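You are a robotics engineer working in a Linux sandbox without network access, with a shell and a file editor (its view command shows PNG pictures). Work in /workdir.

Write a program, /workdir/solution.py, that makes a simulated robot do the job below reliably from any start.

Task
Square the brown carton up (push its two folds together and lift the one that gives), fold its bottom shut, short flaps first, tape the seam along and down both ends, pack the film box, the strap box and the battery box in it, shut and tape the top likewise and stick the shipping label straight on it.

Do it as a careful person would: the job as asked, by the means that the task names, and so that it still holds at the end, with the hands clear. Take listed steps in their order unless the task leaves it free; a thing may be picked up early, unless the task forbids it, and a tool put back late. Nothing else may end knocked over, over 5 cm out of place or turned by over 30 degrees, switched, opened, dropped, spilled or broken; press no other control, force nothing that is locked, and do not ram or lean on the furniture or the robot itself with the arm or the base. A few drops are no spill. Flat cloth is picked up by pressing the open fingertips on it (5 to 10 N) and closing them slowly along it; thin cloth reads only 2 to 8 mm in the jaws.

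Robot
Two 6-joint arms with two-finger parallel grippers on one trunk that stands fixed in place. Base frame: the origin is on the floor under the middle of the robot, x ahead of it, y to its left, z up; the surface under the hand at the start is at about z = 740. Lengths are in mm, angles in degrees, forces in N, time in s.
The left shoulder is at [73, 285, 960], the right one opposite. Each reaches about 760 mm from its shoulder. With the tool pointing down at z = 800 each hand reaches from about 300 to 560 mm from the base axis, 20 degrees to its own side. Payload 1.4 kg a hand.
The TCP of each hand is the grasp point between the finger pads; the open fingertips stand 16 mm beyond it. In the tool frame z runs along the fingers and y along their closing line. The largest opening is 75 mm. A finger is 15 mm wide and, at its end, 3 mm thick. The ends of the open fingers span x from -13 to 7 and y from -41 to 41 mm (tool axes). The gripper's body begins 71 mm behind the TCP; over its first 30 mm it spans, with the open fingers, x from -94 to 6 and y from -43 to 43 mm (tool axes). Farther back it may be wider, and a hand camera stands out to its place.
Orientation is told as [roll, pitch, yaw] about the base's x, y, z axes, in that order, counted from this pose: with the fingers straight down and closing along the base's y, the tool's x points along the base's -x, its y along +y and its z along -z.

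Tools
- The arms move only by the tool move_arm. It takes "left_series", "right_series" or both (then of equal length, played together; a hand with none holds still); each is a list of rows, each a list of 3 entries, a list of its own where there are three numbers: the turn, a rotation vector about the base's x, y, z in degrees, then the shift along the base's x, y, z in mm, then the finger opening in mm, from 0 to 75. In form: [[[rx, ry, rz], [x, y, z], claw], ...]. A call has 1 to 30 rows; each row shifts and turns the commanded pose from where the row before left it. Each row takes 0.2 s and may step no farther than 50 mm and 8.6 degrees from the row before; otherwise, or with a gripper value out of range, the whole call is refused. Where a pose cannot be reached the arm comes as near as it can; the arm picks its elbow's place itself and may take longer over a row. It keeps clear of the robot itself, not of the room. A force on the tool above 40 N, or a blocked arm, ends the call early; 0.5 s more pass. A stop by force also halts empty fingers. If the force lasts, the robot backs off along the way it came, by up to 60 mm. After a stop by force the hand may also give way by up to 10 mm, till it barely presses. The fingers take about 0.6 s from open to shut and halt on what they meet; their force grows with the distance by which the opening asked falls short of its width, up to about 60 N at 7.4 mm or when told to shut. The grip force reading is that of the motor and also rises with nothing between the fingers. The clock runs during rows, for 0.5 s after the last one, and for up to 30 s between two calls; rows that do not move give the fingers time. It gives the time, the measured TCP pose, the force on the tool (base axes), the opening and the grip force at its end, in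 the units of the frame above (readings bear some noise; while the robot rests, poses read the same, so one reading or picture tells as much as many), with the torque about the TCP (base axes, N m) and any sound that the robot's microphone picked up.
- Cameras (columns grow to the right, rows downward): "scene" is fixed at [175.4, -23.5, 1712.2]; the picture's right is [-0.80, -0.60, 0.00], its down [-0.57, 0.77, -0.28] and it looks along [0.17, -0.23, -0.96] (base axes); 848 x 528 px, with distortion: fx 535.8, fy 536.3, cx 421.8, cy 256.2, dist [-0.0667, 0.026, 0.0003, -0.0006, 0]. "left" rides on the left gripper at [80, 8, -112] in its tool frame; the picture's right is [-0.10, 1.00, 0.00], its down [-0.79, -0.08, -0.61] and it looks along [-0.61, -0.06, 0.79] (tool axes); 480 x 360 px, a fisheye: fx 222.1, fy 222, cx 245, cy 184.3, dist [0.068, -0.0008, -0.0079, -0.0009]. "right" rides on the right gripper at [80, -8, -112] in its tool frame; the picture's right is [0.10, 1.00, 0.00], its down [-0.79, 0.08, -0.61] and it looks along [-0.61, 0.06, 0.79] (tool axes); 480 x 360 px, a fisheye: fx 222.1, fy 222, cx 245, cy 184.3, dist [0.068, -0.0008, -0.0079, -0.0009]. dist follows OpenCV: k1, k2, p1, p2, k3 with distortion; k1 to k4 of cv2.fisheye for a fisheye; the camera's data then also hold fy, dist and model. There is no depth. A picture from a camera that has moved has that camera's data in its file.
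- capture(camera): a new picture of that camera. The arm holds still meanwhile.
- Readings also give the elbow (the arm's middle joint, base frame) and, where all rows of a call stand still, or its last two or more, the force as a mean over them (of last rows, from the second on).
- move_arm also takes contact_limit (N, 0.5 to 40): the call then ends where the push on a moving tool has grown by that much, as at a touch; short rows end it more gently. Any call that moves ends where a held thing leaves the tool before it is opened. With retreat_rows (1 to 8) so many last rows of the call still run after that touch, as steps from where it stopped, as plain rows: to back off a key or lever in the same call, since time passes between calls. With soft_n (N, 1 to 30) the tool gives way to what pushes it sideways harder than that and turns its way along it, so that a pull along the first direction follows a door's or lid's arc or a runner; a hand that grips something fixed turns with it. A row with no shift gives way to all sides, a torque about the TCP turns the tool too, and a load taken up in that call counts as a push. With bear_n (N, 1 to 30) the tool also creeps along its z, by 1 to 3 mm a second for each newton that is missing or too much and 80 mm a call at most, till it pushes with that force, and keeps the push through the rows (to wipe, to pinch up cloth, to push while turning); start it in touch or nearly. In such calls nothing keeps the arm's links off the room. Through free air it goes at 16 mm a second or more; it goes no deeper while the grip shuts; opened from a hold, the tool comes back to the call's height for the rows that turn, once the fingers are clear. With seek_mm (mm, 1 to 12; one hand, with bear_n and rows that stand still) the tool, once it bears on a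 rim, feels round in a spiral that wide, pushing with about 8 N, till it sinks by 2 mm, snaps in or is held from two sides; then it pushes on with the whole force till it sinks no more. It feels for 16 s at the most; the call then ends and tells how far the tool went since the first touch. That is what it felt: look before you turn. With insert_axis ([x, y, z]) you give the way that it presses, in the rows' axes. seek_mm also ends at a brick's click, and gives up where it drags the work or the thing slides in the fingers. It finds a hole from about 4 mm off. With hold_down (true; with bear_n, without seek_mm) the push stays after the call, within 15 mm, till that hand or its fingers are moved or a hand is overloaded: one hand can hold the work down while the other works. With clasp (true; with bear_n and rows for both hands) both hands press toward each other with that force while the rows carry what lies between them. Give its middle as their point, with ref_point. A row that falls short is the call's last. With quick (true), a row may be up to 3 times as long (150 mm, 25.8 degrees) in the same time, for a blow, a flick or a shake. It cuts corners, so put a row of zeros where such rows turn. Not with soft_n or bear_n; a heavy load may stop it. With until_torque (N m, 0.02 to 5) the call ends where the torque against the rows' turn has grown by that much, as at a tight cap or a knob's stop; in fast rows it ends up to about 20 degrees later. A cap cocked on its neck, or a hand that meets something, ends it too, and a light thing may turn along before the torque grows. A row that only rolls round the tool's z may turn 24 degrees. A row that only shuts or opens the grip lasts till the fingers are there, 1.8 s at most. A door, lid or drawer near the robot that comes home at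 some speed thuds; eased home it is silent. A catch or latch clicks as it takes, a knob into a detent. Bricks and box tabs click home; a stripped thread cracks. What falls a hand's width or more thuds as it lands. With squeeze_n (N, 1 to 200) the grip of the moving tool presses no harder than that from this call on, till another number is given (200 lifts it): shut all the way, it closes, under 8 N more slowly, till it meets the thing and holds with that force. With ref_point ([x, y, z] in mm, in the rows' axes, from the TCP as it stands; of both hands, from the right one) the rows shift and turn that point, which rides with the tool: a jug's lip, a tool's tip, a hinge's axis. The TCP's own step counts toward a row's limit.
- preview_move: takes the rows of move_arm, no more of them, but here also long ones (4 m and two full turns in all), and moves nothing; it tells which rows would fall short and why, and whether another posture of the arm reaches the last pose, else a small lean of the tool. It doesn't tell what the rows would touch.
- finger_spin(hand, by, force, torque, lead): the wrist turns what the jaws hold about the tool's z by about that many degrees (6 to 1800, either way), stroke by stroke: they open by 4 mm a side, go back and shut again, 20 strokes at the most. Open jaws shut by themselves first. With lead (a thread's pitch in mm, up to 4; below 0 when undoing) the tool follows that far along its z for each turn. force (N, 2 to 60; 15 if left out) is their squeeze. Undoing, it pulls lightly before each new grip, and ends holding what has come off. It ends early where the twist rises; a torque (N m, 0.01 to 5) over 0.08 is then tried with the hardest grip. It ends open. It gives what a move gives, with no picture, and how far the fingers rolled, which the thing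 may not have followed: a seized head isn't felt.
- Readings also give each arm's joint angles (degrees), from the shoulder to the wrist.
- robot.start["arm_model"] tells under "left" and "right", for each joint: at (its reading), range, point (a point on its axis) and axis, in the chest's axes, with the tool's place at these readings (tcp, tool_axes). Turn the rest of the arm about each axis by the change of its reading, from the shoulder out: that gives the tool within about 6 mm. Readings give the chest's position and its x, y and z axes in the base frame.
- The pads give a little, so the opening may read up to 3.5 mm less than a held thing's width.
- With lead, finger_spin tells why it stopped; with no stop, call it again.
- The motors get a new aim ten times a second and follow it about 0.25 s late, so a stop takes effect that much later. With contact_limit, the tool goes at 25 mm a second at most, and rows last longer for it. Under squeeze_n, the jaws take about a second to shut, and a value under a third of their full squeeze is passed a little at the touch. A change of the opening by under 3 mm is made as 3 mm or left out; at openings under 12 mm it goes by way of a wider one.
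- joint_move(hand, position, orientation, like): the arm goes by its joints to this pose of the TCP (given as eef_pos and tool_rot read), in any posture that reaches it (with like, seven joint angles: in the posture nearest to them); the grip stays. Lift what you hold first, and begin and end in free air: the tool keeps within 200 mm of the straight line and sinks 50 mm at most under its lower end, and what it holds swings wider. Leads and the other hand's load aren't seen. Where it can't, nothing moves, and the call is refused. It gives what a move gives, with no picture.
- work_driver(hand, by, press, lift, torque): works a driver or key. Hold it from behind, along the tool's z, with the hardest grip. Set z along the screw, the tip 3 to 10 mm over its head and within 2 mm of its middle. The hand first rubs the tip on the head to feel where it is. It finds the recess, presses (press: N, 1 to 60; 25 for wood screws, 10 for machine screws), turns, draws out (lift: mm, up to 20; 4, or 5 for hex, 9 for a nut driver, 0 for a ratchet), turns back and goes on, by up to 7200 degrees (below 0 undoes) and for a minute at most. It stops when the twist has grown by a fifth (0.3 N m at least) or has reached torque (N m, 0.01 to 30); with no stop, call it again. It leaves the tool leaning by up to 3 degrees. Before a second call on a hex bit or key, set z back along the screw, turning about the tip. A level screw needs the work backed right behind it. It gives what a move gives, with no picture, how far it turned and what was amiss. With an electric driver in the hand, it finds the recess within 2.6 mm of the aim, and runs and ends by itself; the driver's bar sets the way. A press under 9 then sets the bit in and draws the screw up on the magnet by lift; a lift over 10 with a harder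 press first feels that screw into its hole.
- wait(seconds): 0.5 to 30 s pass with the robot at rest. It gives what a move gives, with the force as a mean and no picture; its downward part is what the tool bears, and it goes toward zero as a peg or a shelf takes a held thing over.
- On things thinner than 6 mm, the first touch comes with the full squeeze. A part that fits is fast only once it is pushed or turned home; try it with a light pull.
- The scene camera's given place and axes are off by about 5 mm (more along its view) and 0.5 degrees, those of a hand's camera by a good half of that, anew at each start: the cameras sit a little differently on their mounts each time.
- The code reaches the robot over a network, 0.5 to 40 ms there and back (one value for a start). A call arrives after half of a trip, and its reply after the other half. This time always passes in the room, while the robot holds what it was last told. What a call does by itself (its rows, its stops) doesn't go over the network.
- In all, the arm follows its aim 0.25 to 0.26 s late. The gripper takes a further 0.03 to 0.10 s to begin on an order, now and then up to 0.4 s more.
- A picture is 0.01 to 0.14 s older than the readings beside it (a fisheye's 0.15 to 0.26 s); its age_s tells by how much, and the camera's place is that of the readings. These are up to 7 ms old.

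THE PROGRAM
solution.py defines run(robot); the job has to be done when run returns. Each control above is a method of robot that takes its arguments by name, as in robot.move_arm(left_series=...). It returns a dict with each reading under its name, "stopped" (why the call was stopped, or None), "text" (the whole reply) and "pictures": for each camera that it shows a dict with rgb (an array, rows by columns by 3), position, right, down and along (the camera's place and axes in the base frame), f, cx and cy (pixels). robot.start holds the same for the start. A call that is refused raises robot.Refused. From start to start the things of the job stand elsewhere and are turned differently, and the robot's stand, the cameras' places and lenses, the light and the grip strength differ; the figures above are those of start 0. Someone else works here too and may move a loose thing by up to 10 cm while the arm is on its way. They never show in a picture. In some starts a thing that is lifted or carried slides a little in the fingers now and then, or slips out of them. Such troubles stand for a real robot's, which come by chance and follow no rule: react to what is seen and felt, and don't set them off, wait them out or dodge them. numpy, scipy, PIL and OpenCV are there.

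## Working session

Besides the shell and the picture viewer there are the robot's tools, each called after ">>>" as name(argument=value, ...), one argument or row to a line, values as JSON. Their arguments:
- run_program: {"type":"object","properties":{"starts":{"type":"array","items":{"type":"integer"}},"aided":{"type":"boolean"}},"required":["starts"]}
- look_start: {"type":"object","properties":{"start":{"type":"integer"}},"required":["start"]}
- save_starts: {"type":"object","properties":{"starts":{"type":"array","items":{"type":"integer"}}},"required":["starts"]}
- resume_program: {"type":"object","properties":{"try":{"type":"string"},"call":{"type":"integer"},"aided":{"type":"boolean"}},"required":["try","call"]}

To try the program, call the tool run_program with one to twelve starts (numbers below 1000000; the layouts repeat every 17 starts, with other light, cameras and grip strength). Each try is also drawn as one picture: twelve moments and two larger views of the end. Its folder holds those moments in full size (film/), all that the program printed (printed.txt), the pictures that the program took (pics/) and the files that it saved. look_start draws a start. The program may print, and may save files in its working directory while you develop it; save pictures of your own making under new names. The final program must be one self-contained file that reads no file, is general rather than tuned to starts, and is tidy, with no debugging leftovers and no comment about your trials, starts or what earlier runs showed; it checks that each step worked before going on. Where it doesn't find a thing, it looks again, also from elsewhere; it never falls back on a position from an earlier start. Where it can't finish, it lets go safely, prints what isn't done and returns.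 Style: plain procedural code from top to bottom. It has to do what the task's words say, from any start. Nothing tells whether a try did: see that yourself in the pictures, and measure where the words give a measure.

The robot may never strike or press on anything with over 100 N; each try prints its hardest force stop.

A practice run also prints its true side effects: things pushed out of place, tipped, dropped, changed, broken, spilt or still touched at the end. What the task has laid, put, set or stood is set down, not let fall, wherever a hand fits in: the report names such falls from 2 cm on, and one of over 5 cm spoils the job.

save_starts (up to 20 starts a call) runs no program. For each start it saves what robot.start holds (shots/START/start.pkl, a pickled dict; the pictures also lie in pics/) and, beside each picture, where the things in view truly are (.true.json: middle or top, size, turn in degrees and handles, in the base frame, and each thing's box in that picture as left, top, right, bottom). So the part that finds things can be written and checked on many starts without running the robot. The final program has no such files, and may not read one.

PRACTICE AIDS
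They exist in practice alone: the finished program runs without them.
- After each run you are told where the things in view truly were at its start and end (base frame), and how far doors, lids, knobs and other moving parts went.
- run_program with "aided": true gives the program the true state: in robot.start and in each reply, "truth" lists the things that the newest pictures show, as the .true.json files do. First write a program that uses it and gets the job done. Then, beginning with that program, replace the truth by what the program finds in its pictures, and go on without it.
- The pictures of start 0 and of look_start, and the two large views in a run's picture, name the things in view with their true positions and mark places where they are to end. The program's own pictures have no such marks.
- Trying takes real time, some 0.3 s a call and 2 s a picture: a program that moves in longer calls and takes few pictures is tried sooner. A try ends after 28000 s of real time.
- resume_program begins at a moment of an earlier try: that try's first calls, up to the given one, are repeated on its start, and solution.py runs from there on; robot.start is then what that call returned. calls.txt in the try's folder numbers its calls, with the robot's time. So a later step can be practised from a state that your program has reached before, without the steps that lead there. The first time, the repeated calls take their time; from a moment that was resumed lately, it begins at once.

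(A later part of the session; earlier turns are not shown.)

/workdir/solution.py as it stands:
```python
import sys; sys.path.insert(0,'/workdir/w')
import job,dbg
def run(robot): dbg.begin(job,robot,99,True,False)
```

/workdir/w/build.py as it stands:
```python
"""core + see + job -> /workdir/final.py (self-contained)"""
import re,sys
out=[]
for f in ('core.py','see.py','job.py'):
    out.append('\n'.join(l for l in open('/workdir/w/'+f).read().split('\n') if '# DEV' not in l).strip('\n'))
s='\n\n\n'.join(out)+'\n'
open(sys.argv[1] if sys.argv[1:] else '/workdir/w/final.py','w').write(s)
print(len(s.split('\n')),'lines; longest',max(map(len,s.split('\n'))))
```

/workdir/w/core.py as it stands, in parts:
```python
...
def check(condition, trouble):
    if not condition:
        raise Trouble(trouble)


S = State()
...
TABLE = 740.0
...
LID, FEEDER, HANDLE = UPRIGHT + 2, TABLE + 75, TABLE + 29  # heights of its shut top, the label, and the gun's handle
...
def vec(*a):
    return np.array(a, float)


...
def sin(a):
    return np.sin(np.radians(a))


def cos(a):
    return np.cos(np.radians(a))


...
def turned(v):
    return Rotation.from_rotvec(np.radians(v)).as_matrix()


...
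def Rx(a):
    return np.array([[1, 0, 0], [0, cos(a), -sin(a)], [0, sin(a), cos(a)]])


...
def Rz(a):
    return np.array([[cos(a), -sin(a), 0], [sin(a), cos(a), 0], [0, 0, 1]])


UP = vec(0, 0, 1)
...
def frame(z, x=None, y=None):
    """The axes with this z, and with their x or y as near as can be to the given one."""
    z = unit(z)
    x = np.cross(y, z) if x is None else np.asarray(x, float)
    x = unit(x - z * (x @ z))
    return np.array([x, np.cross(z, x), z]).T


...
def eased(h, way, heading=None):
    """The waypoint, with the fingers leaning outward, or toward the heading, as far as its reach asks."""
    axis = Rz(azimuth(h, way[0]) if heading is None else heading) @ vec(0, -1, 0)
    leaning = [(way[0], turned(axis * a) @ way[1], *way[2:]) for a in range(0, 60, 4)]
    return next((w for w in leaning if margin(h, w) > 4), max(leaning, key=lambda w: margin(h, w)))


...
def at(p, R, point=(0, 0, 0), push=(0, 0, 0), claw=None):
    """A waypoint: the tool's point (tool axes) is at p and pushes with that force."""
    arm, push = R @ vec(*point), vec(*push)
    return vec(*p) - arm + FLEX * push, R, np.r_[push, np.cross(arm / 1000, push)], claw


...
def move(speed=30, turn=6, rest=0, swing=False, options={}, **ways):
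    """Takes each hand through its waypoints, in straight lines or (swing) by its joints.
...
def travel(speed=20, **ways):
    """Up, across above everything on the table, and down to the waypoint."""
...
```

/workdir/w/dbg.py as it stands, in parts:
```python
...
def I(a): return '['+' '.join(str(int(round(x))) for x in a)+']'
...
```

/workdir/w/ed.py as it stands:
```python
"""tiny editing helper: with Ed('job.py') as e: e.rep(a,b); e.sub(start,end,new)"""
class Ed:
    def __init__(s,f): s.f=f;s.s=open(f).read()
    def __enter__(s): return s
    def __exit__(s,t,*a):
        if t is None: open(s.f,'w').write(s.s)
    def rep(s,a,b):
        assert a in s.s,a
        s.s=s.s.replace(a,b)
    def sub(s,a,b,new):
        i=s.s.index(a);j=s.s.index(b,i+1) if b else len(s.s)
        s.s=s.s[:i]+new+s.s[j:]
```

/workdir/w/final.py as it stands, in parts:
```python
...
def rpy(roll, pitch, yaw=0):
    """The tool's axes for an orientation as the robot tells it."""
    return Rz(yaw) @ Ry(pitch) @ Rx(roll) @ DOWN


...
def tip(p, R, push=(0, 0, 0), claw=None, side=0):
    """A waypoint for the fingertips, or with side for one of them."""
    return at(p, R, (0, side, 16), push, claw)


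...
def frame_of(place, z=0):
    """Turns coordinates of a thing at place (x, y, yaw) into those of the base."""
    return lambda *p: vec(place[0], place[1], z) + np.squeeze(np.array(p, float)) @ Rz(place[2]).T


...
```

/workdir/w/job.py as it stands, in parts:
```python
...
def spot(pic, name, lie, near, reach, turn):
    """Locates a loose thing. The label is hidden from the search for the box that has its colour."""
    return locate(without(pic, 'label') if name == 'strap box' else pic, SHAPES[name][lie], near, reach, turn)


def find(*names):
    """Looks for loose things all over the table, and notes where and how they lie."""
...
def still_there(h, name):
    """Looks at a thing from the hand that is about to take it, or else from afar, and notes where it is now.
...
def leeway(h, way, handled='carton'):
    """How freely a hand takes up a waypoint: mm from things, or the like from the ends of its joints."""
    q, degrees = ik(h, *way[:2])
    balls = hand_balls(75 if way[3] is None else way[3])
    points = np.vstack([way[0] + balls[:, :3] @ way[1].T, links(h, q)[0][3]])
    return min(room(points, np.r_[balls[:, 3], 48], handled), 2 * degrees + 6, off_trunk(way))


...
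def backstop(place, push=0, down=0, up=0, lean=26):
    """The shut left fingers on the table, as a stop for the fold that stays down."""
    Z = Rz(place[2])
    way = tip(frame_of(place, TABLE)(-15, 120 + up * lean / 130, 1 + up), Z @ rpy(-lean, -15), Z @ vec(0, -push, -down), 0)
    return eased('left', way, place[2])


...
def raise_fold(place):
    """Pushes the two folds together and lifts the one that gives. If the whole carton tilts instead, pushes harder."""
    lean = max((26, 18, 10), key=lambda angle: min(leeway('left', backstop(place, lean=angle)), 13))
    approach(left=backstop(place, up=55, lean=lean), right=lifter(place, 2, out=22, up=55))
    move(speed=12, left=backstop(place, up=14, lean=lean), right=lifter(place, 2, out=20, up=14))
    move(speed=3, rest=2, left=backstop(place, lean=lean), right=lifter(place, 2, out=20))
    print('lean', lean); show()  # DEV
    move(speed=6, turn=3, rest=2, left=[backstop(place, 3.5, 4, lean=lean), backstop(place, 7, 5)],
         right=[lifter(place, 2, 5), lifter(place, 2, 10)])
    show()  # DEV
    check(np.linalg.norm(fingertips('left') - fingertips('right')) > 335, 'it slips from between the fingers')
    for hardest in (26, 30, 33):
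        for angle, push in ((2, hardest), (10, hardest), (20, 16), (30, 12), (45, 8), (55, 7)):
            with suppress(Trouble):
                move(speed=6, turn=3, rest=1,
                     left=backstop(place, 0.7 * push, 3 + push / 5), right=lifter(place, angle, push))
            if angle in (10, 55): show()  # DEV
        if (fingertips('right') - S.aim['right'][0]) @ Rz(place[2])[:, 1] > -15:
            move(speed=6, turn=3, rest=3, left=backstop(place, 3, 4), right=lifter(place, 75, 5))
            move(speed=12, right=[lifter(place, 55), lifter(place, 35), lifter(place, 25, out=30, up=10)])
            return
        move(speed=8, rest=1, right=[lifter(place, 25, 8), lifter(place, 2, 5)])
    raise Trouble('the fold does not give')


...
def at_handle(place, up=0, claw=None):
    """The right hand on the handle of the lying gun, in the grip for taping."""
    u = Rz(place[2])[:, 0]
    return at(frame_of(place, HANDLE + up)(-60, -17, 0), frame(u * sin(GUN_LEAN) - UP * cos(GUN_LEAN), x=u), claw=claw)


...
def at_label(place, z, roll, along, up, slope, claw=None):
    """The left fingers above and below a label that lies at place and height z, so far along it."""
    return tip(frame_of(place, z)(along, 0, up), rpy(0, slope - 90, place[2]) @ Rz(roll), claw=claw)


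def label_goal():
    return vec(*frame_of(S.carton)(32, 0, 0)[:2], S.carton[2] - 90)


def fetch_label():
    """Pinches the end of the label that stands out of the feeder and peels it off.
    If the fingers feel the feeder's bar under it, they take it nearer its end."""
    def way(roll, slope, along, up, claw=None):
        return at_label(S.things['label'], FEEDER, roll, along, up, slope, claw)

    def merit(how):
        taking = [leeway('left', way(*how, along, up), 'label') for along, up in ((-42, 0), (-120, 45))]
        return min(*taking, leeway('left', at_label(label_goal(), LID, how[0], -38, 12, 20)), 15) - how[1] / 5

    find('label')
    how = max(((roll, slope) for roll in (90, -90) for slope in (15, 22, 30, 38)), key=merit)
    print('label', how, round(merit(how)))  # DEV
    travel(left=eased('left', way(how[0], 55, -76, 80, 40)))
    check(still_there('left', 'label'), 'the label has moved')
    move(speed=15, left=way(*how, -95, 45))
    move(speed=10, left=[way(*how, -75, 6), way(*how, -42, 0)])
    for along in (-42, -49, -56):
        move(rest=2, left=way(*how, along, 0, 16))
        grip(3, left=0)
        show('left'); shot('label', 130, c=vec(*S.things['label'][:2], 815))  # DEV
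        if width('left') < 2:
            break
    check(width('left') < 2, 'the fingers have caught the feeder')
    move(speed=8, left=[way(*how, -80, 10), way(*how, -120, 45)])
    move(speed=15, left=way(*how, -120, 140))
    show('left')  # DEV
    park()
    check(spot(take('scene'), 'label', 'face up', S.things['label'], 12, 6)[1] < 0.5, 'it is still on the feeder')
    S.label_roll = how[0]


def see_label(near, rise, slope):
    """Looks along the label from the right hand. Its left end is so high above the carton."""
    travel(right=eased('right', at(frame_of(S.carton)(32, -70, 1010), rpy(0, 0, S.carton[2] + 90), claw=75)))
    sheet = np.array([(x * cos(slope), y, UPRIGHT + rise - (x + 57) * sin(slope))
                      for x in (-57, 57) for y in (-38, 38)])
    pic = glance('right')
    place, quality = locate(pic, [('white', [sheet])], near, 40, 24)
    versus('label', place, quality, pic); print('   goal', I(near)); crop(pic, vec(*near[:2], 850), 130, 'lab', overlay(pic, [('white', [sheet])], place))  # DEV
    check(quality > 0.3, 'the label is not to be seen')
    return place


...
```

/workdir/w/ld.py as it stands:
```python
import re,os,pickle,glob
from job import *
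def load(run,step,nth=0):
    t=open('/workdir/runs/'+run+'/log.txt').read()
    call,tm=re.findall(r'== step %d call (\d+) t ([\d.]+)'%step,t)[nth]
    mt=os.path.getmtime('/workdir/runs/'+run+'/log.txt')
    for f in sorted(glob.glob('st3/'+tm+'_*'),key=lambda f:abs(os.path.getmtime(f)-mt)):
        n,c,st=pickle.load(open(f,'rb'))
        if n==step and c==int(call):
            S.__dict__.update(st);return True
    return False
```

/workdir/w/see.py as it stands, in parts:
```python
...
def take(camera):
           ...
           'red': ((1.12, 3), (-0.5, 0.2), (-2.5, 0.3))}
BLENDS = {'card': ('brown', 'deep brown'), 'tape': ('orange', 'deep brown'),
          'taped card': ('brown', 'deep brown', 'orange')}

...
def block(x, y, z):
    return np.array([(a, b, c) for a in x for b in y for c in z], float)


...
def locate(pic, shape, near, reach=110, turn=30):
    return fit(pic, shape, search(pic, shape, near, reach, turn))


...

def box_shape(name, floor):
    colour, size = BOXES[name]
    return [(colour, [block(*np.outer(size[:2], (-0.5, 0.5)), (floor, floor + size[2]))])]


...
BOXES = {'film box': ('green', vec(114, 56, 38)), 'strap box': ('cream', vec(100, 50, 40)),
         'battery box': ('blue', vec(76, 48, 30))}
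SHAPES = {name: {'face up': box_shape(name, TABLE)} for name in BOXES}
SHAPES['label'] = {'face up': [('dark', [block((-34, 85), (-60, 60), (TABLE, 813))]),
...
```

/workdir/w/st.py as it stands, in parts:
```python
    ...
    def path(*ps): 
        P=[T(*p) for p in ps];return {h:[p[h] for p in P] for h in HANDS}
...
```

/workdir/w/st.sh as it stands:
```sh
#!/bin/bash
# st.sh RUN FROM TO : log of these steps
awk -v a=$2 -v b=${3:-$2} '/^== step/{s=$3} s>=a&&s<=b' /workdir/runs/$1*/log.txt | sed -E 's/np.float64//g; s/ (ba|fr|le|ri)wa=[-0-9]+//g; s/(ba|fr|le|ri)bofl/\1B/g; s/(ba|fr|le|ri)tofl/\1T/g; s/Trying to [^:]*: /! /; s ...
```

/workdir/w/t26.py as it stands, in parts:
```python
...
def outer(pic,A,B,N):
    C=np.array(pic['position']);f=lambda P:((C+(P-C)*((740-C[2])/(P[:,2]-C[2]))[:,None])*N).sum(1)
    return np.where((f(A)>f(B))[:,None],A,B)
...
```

View /workdir/w/a.png

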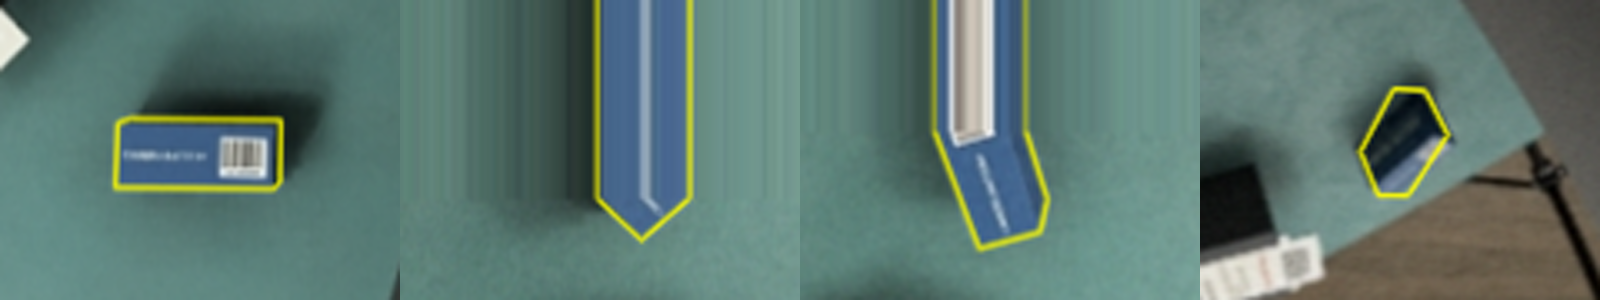

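```bash
cd /workdir/w; python3 - <<'E'
from ed import Ed
with Ed('see.py') as e:
    e.rep("""'tape': ('orange', 'deep brown'),
          'taped card': ('brown', 'deep brown', 'orange')}""","""'tape': ('orange', 'deep brown'),
          'taped card': ('brown', 'deep brown', 'orange'), 'paper': ('white', 'cream')}""")
    e.rep("""def box_shape(name, floor):
    colour, size = BOXES[name]
    return [(colour, [block(*np.outer(size[:2], (-0.5, 0.5)), (floor, floor + size[2]))])]
""","""def box_shape(name, floor, on_edge=False):
    colour, (length, breadth, height) = BOXES[name]
    if on_edge:
        breadth, height = height, breadth
    return [(colour, [block(*np.outer((length, breadth), (-0.5, 0.5)), (floor, floor + height))])]
""")
    e.rep("SHAPES = {name: {'face up': box_shape(name, TABLE)} for name in BOXES}","SHAPES = {name: {'face up': box_shape(name, TABLE), 'on its edge': box_shape(name, TABLE, True)} for name in BOXES}")
with Ed('job.py') as e:
    e.rep('''    u = Rz(place[2])[:, 0]
    p = vec(*place[:2], TABLE + BOXES[name][1][2] - 3 + up) + off * u
    return at(p, turned(u * roll) @ frame(-UP * cos(lean) - u * sin(lean), x=u), claw=claw)''','''    Q = Rz(place[2]) @ Rx(roll)
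    p = vec(*place[:2], TABLE + BOXES[name][1][2] - 3) + Q @ vec(off, 0, up)
    return at(p, Q @ frame((-sin(lean), 0, -cos(lean)), x=(1, 0, 0)), claw=claw)''')
    e.sub('''    """Pinches the end of the label''','''    for along in (-42, -49, -56):''','''    """Pinches the end of the label that stands out of the feeder, with the fingers as level as the reach allows,
    and peels it off. If they feel the feeder's bar under it, they take it nearer its end."""
    def way(roll, slope, along, up, claw=None):
        return at_label(S.things['label'], FEEDER, roll, along, up, slope - (along + 42) / 6 + up / 8, claw)

    def merit(how):
        taking = [leeway('left', way(*how, along, up), 'label') for along, up in ((-42, 0), (-76, 8), (-76, 45))]
        return min(*taking, leeway('left', at_label(label_goal(), LID, how[0], -38, 12, 20)), 15) - how[1] / 2

    find('label')
    how = max(product((90, -90), range(15, 40, 3)), key=merit)
    print('label', how, round(merit(how)))  # DEV
    travel(left=eased('left', way(how[0], 40, -76, 80, 40)))
    check(still_there('left', 'label'), 'the label has moved')
    move(speed=15, left=way(*how, -80, 45))
    move(speed=10, left=[way(*how, -76, 6), way(*how, -42, 0)])
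''')
    e.rep('''    move(speed=8, left=[way(*how, -80, 10), way(*how, -120, 45)])
    move(speed=15, left=way(*how, -120, 140))''','''    move(speed=8, left=[way(*how, -76, 8), way(*how, -82, 45)])
    move(speed=15, left=way(*how, -82, 140))''')
    e.rep('''    check(spot(take('scene'), 'label', 'face up', S.things['label'], 12, 6)[1] < 0.5, 'it is still on the feeder')
''','''    sheet = SHAPES['label']['face up'][1:]
    check(locate(take('scene'), sheet, S.things['label'], 40, 24)[1] < 0.4, 'it is still on the feeder')
''')
    e.rep("locate(pic, [('white', [sheet])], near, 40, 24)","locate(pic, [('paper', [sheet])], near, 40, 24)")
E
cat > t65.py <<'E'
from ld import *
for r in sorted(glob.glob('/workdir/runs/11[23]_*')):
    r=os.path.basename(r)
    try: load(r,24)
    except IndexError: continue
    def way(roll, slope, along, up, claw=None):
        return at_label(S.things['label'], FEEDER, roll, along, up, slope - (along + 42) / 6 + up / 8, claw)
    def merit(how):
        taking = [leeway('left', way(*how, along, up), 'label') for along, up in ((-42, 0), (-76, 8), (-76, 45))]
        return min(*taking, leeway('left', at_label(label_goal(), LID, how[0], -38, 12, 20)), 15) - how[1] / 2
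    how = max(product((90, -90), range(15, 40, 3)), key=merit)
    print(r,how,round(merit(how)+how[1]/2),I([leeway('left',way(*how,a,u),'label') for a,u in ((-80,45),(-82,45),(-82,140))]),round(leeway('left',eased('left', way(how[0], 40, -76, 80, 40)))),end=' ; ')
E
python3 t65.py; grep -n "^== step 1[24]\|^== step 24" ../runs/113_start{227,214,218}/log.txt
```

```text
112_start206 (90, 15) 15 [30 30 74] 79 ; 112_start208 (90, 18) 15 [53 53 93] 79 ; 112_start209 (90, 21) 15 [38 37 84] 79 ; 112_start211 (90, 15) 15 [70 69 88] 79 ; 112_start212 (90, 24) 15 [43 43 69] 70 ; 112_start213 (-90, 33) 15 [31 29 72] 61 ; 112_start215 (90, 15) 15 [86 86 104] 79 ; 112_start216 (90, 15) 15 [27 27 73] 79 ; 112_start217 (90, 15) 15 [36 36 79] 79 ; 112_start218 (-90, 18) 15 [39 38 52] 78 ; 113_start201 (-90, 18) 15 [37 36 50] 76 ; 113_start214 (-90, 15) 15 [85 85 95] 79 ; 113_start219 (90, 15) 15 [102 103 113] 79 ; 113_start220 (90, 15) 15 [67 67 91] 79 ; 113_start221 (90, 21) 15 [39 38 81] 79 ; 113_start222 (90, 15) 15 [33 33 77] 23 ; 113_start223 (90, 15) 15 [25 25 72] 79 ; 113_start224 (90, 15) 15 [31 31 22] 16 ; 113_start225 (90, 15) 12 [51 51 85] 79 ; 113_start226 (90, 21) 15 [42 40 81] 79 ; 113_start227 (90, 15) 15 [33 32 70] 79 ; ../runs/113_start227/log.txt:144:== step 12 call 398 t 826.4
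../runs/113_start227/log.txt:197:== step 14 call 537 t 1132.6
../runs/113_start227/log.txt:286:== step 24 call 780 t 1686.6
../runs/113_start214/log.txt:130:== step 12 call 352 t 750.1
../runs/113_start214/log.txt:154:== step 14 call 412 t 869.3
../runs/113_start214/log.txt:247:== step 24 call 673 t 1463.2
../runs/113_start218/log.txt:146:== step 12 call 400 t 827.5
../runs/113_start218/log.txt:188:== step 14 call 498 t 1027.9
```

```bash
cd /workdir/w; grep "^== step 24" ../runs/112_start213/log.txt
```

```text
== step 24 call 696 t 1514.5
```

>>> resume_program(
  try="113_start227",
  call=780,
  aided=true,
)

```text
start 227: the program ran to its end; ended at 1817 s after 65 calls; force stops 0; side effects: none; picture: runs/114_start227/film.png
truly, at the start (base frame, mm): brown carton middle [400.0, -205.0, 742.0], turned -90.0 degrees; film box middle [585.0, -34.0, 759.0], turned -140.0 degrees; brown carton inside top [355.0, -205.0, 818.0], turned -90.0 degrees; strap box middle [379.0, -10.0, 760.0], turned -82.0 degrees; battery box middle [251.0, 42.0, 755.0], turned 142.0 degrees; shipping label middle [505.0, 100.0, 815.0], turned -90.0 degrees; brown carton front bottom flap middle [311.0, -205.0, 742.0], turned to 0.0 degrees (shut 90.0, open 0.0); brown carton left bottom flap middle [315.0, -170.0, 748.0], turned to 0.0 degrees (shut 90.0, open 0.0); brown carton back bottom flap middle [311.0, -355.0, 751.0], turned to 0.0 degrees (shut 90.0, open 0.0); brown carton left wall middle [400.0, -170.0, 748.0], turned to 2.0 degrees (shut 90.0, open 0.0); brown carton back wall middle [400.0, -355.0, 751.0], turned to 178.0 degrees (shut 90.0, open 0.0); brown carton right bottom flap middle [315.0, -390.0, 744.0], turned to -0.0 degrees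 (shut 90.0, open 0.0); brown carton right wall middle [400.0, -390.0, 744.0], turned to 2.0 degrees (shut 90.0, open 0.0); brown carton left top flap middle [485.0, -170.0, 748.0], turned to 0.0 degrees (shut 90.0, open 0.0); brown carton front top flap middle [489.0, -205.0, 742.0], turned to 0.0 degrees (shut 90.0, open 0.0); brown carton back top flap middle [489.0, -355.0, 751.0], turned to 0.0 degrees (shut 90.0, open 0.0)
truly, at the end (base frame, mm): brown carton middle [521.0, -216.0, 792.0], turned -94.0 degrees; shipping label middle [479.0, -227.0, 845.0], turned 175.0 degrees
truly, parts that move: brown carton front bottom flap turns from 90 (shut) to 0 (open) degrees: 0 at the start, -1.5 to 90.3 on the way, 90 at the end; brown carton left bottom flap turns from 90 (shut) to 0 (open) degrees: 0 at the start, 0 to 155.9 on the way, 89.7 at the end; brown carton back bottom flap turns from 90 (shut) to 0 (open) degrees: 0 at the start, -15 to 90 on the way, 90 at the end; brown carton left wall turns from 90 (shut) to 0 (open) degrees: 2 at the start, 2 to 135 on the way, 88.9 at the end; brown carton back wall turns from 90 (shut) to 0 (open) degrees: 178 at the start, 45 to 178 on the way, 91.1 at the end; brown carton right bottom flap turns from 90 (shut) to 0 (open) degrees: -0 at the start, -0 to 157.2 on the way, 89.7 at the end; brown carton right wall turns from 90 (shut) to 0 (open) degrees: 2 at the start, 2 to 135 on the way, 88.9 at the end; brown carton left top flap turns from 90 (shut) to 0 (open) degrees: 0 at the start, 0 to 134.3 on the way, 89.8 at the end
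```

>>> resume_program(
  try="113_start218",
  call=498,
  aided=true,
)

```text
start 218: the program ran to its end; ended at 1710 s after 308 calls; force stops 0; side effects: none; picture: runs/115_start218/film.png
truly, at the start (base frame, mm): brown carton middle [274.0, -119.0, 742.0], turned -89.0 degrees; film box middle [427.0, 43.0, 759.0], turned -26.0 degrees; brown carton inside top [229.0, -120.0, 818.0], turned -89.0 degrees; strap box middle [277.0, 97.0, 760.0], turned -101.0 degrees; battery box middle [266.0, 263.0, 755.0], turned 172.0 degrees; shipping label middle [428.0, 264.0, 815.0], turned -116.0 degrees; brown carton left wall middle [273.0, -84.0, 748.0], turned to 2.0 degrees (shut 90.0, open 0.0); brown carton left top flap middle [358.0, -82.0, 748.0], turned to 0.0 degrees (shut 90.0, open 0.0); brown carton front top flap middle [363.0, -117.0, 742.0], turned to 0.0 degrees (shut 90.0, open 0.0); brown carton left bottom flap middle [188.0, -86.0, 748.0], turned to 0.0 degrees (shut 90.0, open 0.0); brown carton front bottom flap middle [185.0, -121.0, 742.0], turned to 0.0 degrees (shut 90.0, open 0.0); brown carton back wall middle [278.0, -269.0, 751.0], turned to 178.0 degrees (shut 90.0, open 0.0); brown carton back top flap middle [367.0, -266.0, 751.0], turned to 0.0 degrees (shut 90.0, open 0.0); brown carton back bottom flap middle [189.0, -271.0, 751.0], turned to 0.0 degrees (shut 90.0, open 0.0); label feeder middle [451.0, 252.0, 777.0], turned -116.0 degrees; carton leaflet middle [663.0, -126.0, 873.0], turned -102.0 degrees
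truly, at the end (base frame, mm): brown carton middle [461.0, -185.0, 792.0], turned -88.0 degrees; shipping label middle [418.0, -194.0, 845.0], turned -179.0 degrees
truly, parts that move: brown carton left wall turns from 90 (shut) to 0 (open) degrees: 2 at the start, 2 to 135 on the way, 89 at the end; brown carton left top flap turns from 90 (shut) to 0 (open) degrees: 0 at the start, 0 to 134.4 on the way, 89.9 at the end; brown carton front top flap turns from 90 (shut) to 0 (open) degrees: 0 at the start, -0.4 to 90.3 on the way, 90.2 at the end; brown carton left bottom flap turns from 90 (shut) to 0 (open) degrees: 0 at the start, 0 to 154.7 on the way, 89.7 at the end; brown carton front bottom flap turns from 90 (shut) to 0 (open) degrees: 0 at the start, 0 to 90.3 on the way, 90 at the end; brown carton back wall turns from 90 (shut) to 0 (open) degrees: 178 at the start, 45 to 178 on the way, 91 at the end; brown carton back top flap turns from 90 (shut) to 0 (open) degrees: 0 at the start, -4.2 to 89.9 on the way, 89.7 at the end; brown carton back bottom flap turns from 90 (shut) to 0 (open) degrees: 0 at the start, -9.6 to 90.3 on the way, 90 at the end
```

```bash
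cd /workdir/w; N=30 W=140 ./st.sh 114_start227 24 | sed -E 's/[a-z]+(B|T|wa)=[-0-9]+ ?//g';  N=60 W=140 ./st.sh 115_start218 14 24 | sed -E 's/[a-z]+(B|T|wa)=[-0-9]+ ?//g' | grep -v '^  P'; python3 build.py /workdir/solution.py; python3 lint.py final.py | head -5 | cut -c1-200; awk '{ if (length($0)>120) print FILENAME": "FNR}' /workdir/solution.py; wc -l /workdir/solution.py; cp /workdir/solution.py sol_v9.py
```

```text
== step 24 call 780 t 1686.6
  see label scene [493 100 -5] q0.59  true [505 100 815] -90.0
  see label left [490 98 -2] q0.69  true [505 100 815] -90.0
label (90, 15) 7
  see label left [492 97 0] q0.79  true [505 100 815] -90.0
 l tip[448 91 822] err[-2 -6 7][0 -1 1] F[-4 1 5] w0.3
    label  [522 -216 792] -94.0 90
 l tip[407 90 957] err[-3 -7 2][-1 0 1] F[0 -1 -2] w0.3
== step 14 call 498 t 1027.9
  scene [415 -175 2] q0.71 standing  [326 -188 792] 91.0 90
  see battery box scene [274 272 -7] q0.81  true [266 263 755] 172.0
 relay battery box 9 right 0 (0, (20.0), 20) [270. 150. 300.]
clasp {'left': (-10, 45), 'right': (-30, 55)} [113 31] 8.5
    carried  [313 -275 792] 88.0 90
  scene [403 -270 -2] q0.62 standing  [313 -275 792] 88.0 90
  see battery box scene [274 272 -7] q0.80  true [266 263 755] 172.0
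 relay battery box 9 right 0 (0, (20.0), 20) [270. 120. 270.]
  see battery box right [272 274 -8] q0.76  true [266 263 755] 172.0
 r tip[291 277 758] err[-1 0 6][0 0 0] F[-4 -11 2] w75.0
 r tip[293 259 794] err[3 -1 -5][-1 -1 0] F[3 12 -2] w49.3
  see battery box scene [266 123 90] q0.81  true [256 116 755] 91.0
 direct battery box 30 180 (0, 22, 0)
  see battery box right [265 124 91] q0.72  true [256 116 755] 91.0
 r tip[261 104 749] err[-5 2 -2][0 1 0] F[0 1 3] w75.0
 r tip[261 101 796] err[-4 -1 -5][-1 1 1] F[1 -1 -4] w47.6
 r tip[371 -265 796] err[1 2 -3][0 0 -1] F[1 0 3] w47.6
    in  [313 -275 792] 88.0 90
== step 15 call 558 t 1163.2
  scene [403 -270 -2] q0.61 standing  [313 -275 792] 88.0 90
clasp {'left': (-15, 45), 'right': (-30, 55)} [117 31] 8.5
    carried  [325 -193 792] 89.0 90
  scene [413 -181 0] q0.71 standing  [325 -192 792] 89.0 90
== step 16 call 578 t 1197.1
  scene [415 -182 0] q0.71 standing  [325 -192 792] 89.0 90
 l tip[414 -83 806] err[5 -10 8][-2 -1 1] F[1 -1 6] w75.0
 r tip[405 -287 797] err[-2 3 -1][1 1 0] F[0 0 6] w75.0
    arc  [325 -192 792] 89.0 90
 l tip[411 -83 807] err[5 -3 3][0 -2 2] F[-3 5 3] w20.2
 r tip[400 -277 801] err[-5 7 -3][1 1 0] F[5 -1 1] w39.8
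    short  [324 -192 792] 89.0 90
 l tip[409 -26 932] err[-3 1 -4][0 1 0] F[2 -3 0] w75.0
 r tip[399 -277 801] err[-6 7 -3][1 1 0] F[3 0 0] w39.8
    held  [324 -192 792] 89.0 90
== step 17 call 592 t 1256.3
  scene [415 -190 1] q0.76 standing  [326 -203 792] 90.0 90
 l tip[431 -106 849] err[-4 0 -5][0 1 0] F[-5 5 9] w2.5
    down  [327 -204 793] 91.0 90
== step 18 call 610 t 1295.2
  scene [416 -192 2] q0.76 standing  [327 -207 792] 91.0 90
 l tip[401 -110 852] err[10 -2 -2][0 -1 3] F[-2 1 7] w2.5
    down  [331 -209 792] 93.0 90
== step 19 call 629 t 1336.5
  scene [418 -193 3] q0.84 standing  [329 -206 792] 93.0 90
  see tape gun right [387 -500 14] q0.83  true [369 -510 769] 12.0
 r tip[338 -528 751] err[1 2 -2][0 0 0] F[1 -2 4] w21.8
 l tip[416 -118 851] err[2 1 0][1 -1 1] F[-1 3 11] w61.9
    hold  [329 -206 792] 93.0 90
   hub 164 158
 roller [3 -92 9] [1 -1 6] 21.8 1 left [0 0 -7] 32
 roller [3 44 10] [-3 -4 -2] 21.8 4 left [0 0 -7] 3
    taped  [330 -206 792] 93.0 90
heard ['heard: rip', 'heard: rip, rip, rip', 'heard: snap']
1876 lines; longest 123
unused top ['run']
unused eased 184 axis 
unused give 191 R 
unused move 280 k 
unused coloured 437 tones param
/workdir/solution.py: 910
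1875 /workdir/solution.py
```

```bash
cd /workdir/w; sed -n 910p /workdir/solution.py; python3 - <<'E'
from ed import Ed
with Ed('job.py') as e:
    e.rep('''    """Pushes the two folds together and lifts the one that gives. If the whole carton tilts instead, pushes harder."""
''','''    """Pushes the two folds together and lifts the one that gives. If the whole carton tilts instead, pushes harder.
    In a narrow gap the left fingers come down more upright."""
''')
E
grep -n '.\{121,\}' job.py see.py core.py | grep -v DEV | cut -c1-170
```

```text
    way = tip(frame_of(place, TABLE)(-15, 120 + up * lean / 130, 1 + up), Z @ rpy(-lean, -15), Z @ vec(0, -push, -down), 0)
job.py:244:    way = tip(frame_of(place, TABLE)(-15, 120 + up * lean / 130, 1 + up), Z @ rpy(-lean, -15), Z @ vec(0, -push, -down), 0)
```

```bash
cd /workdir/w; python3 - <<'E'
from ed import Ed
with Ed('job.py') as e:
    e.rep('''    Z = Rz(place[2])
    way = tip(frame_of(place, TABLE)(-15, 120 + up * lean / 130, 1 + up), Z @ rpy(-lean, -15), Z @ vec(0, -push, -down), 0)
    return eased('left', way, place[2])
''','''    Z, p = Rz(place[2]), frame_of(place, TABLE)(-15, 120 + up * lean / 130, 1 + up)
    return eased('left', tip(p, Z @ rpy(-lean, -15), Z @ vec(0, -push, -down), 0), place[2])
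''')
E
python3 build.py /workdir/solution.py; cp /workdir/solution.py sol_v9.py; python3 lint.py final.py 2>&1 | grep undefined
```

```text
1876 lines; longest 120
```

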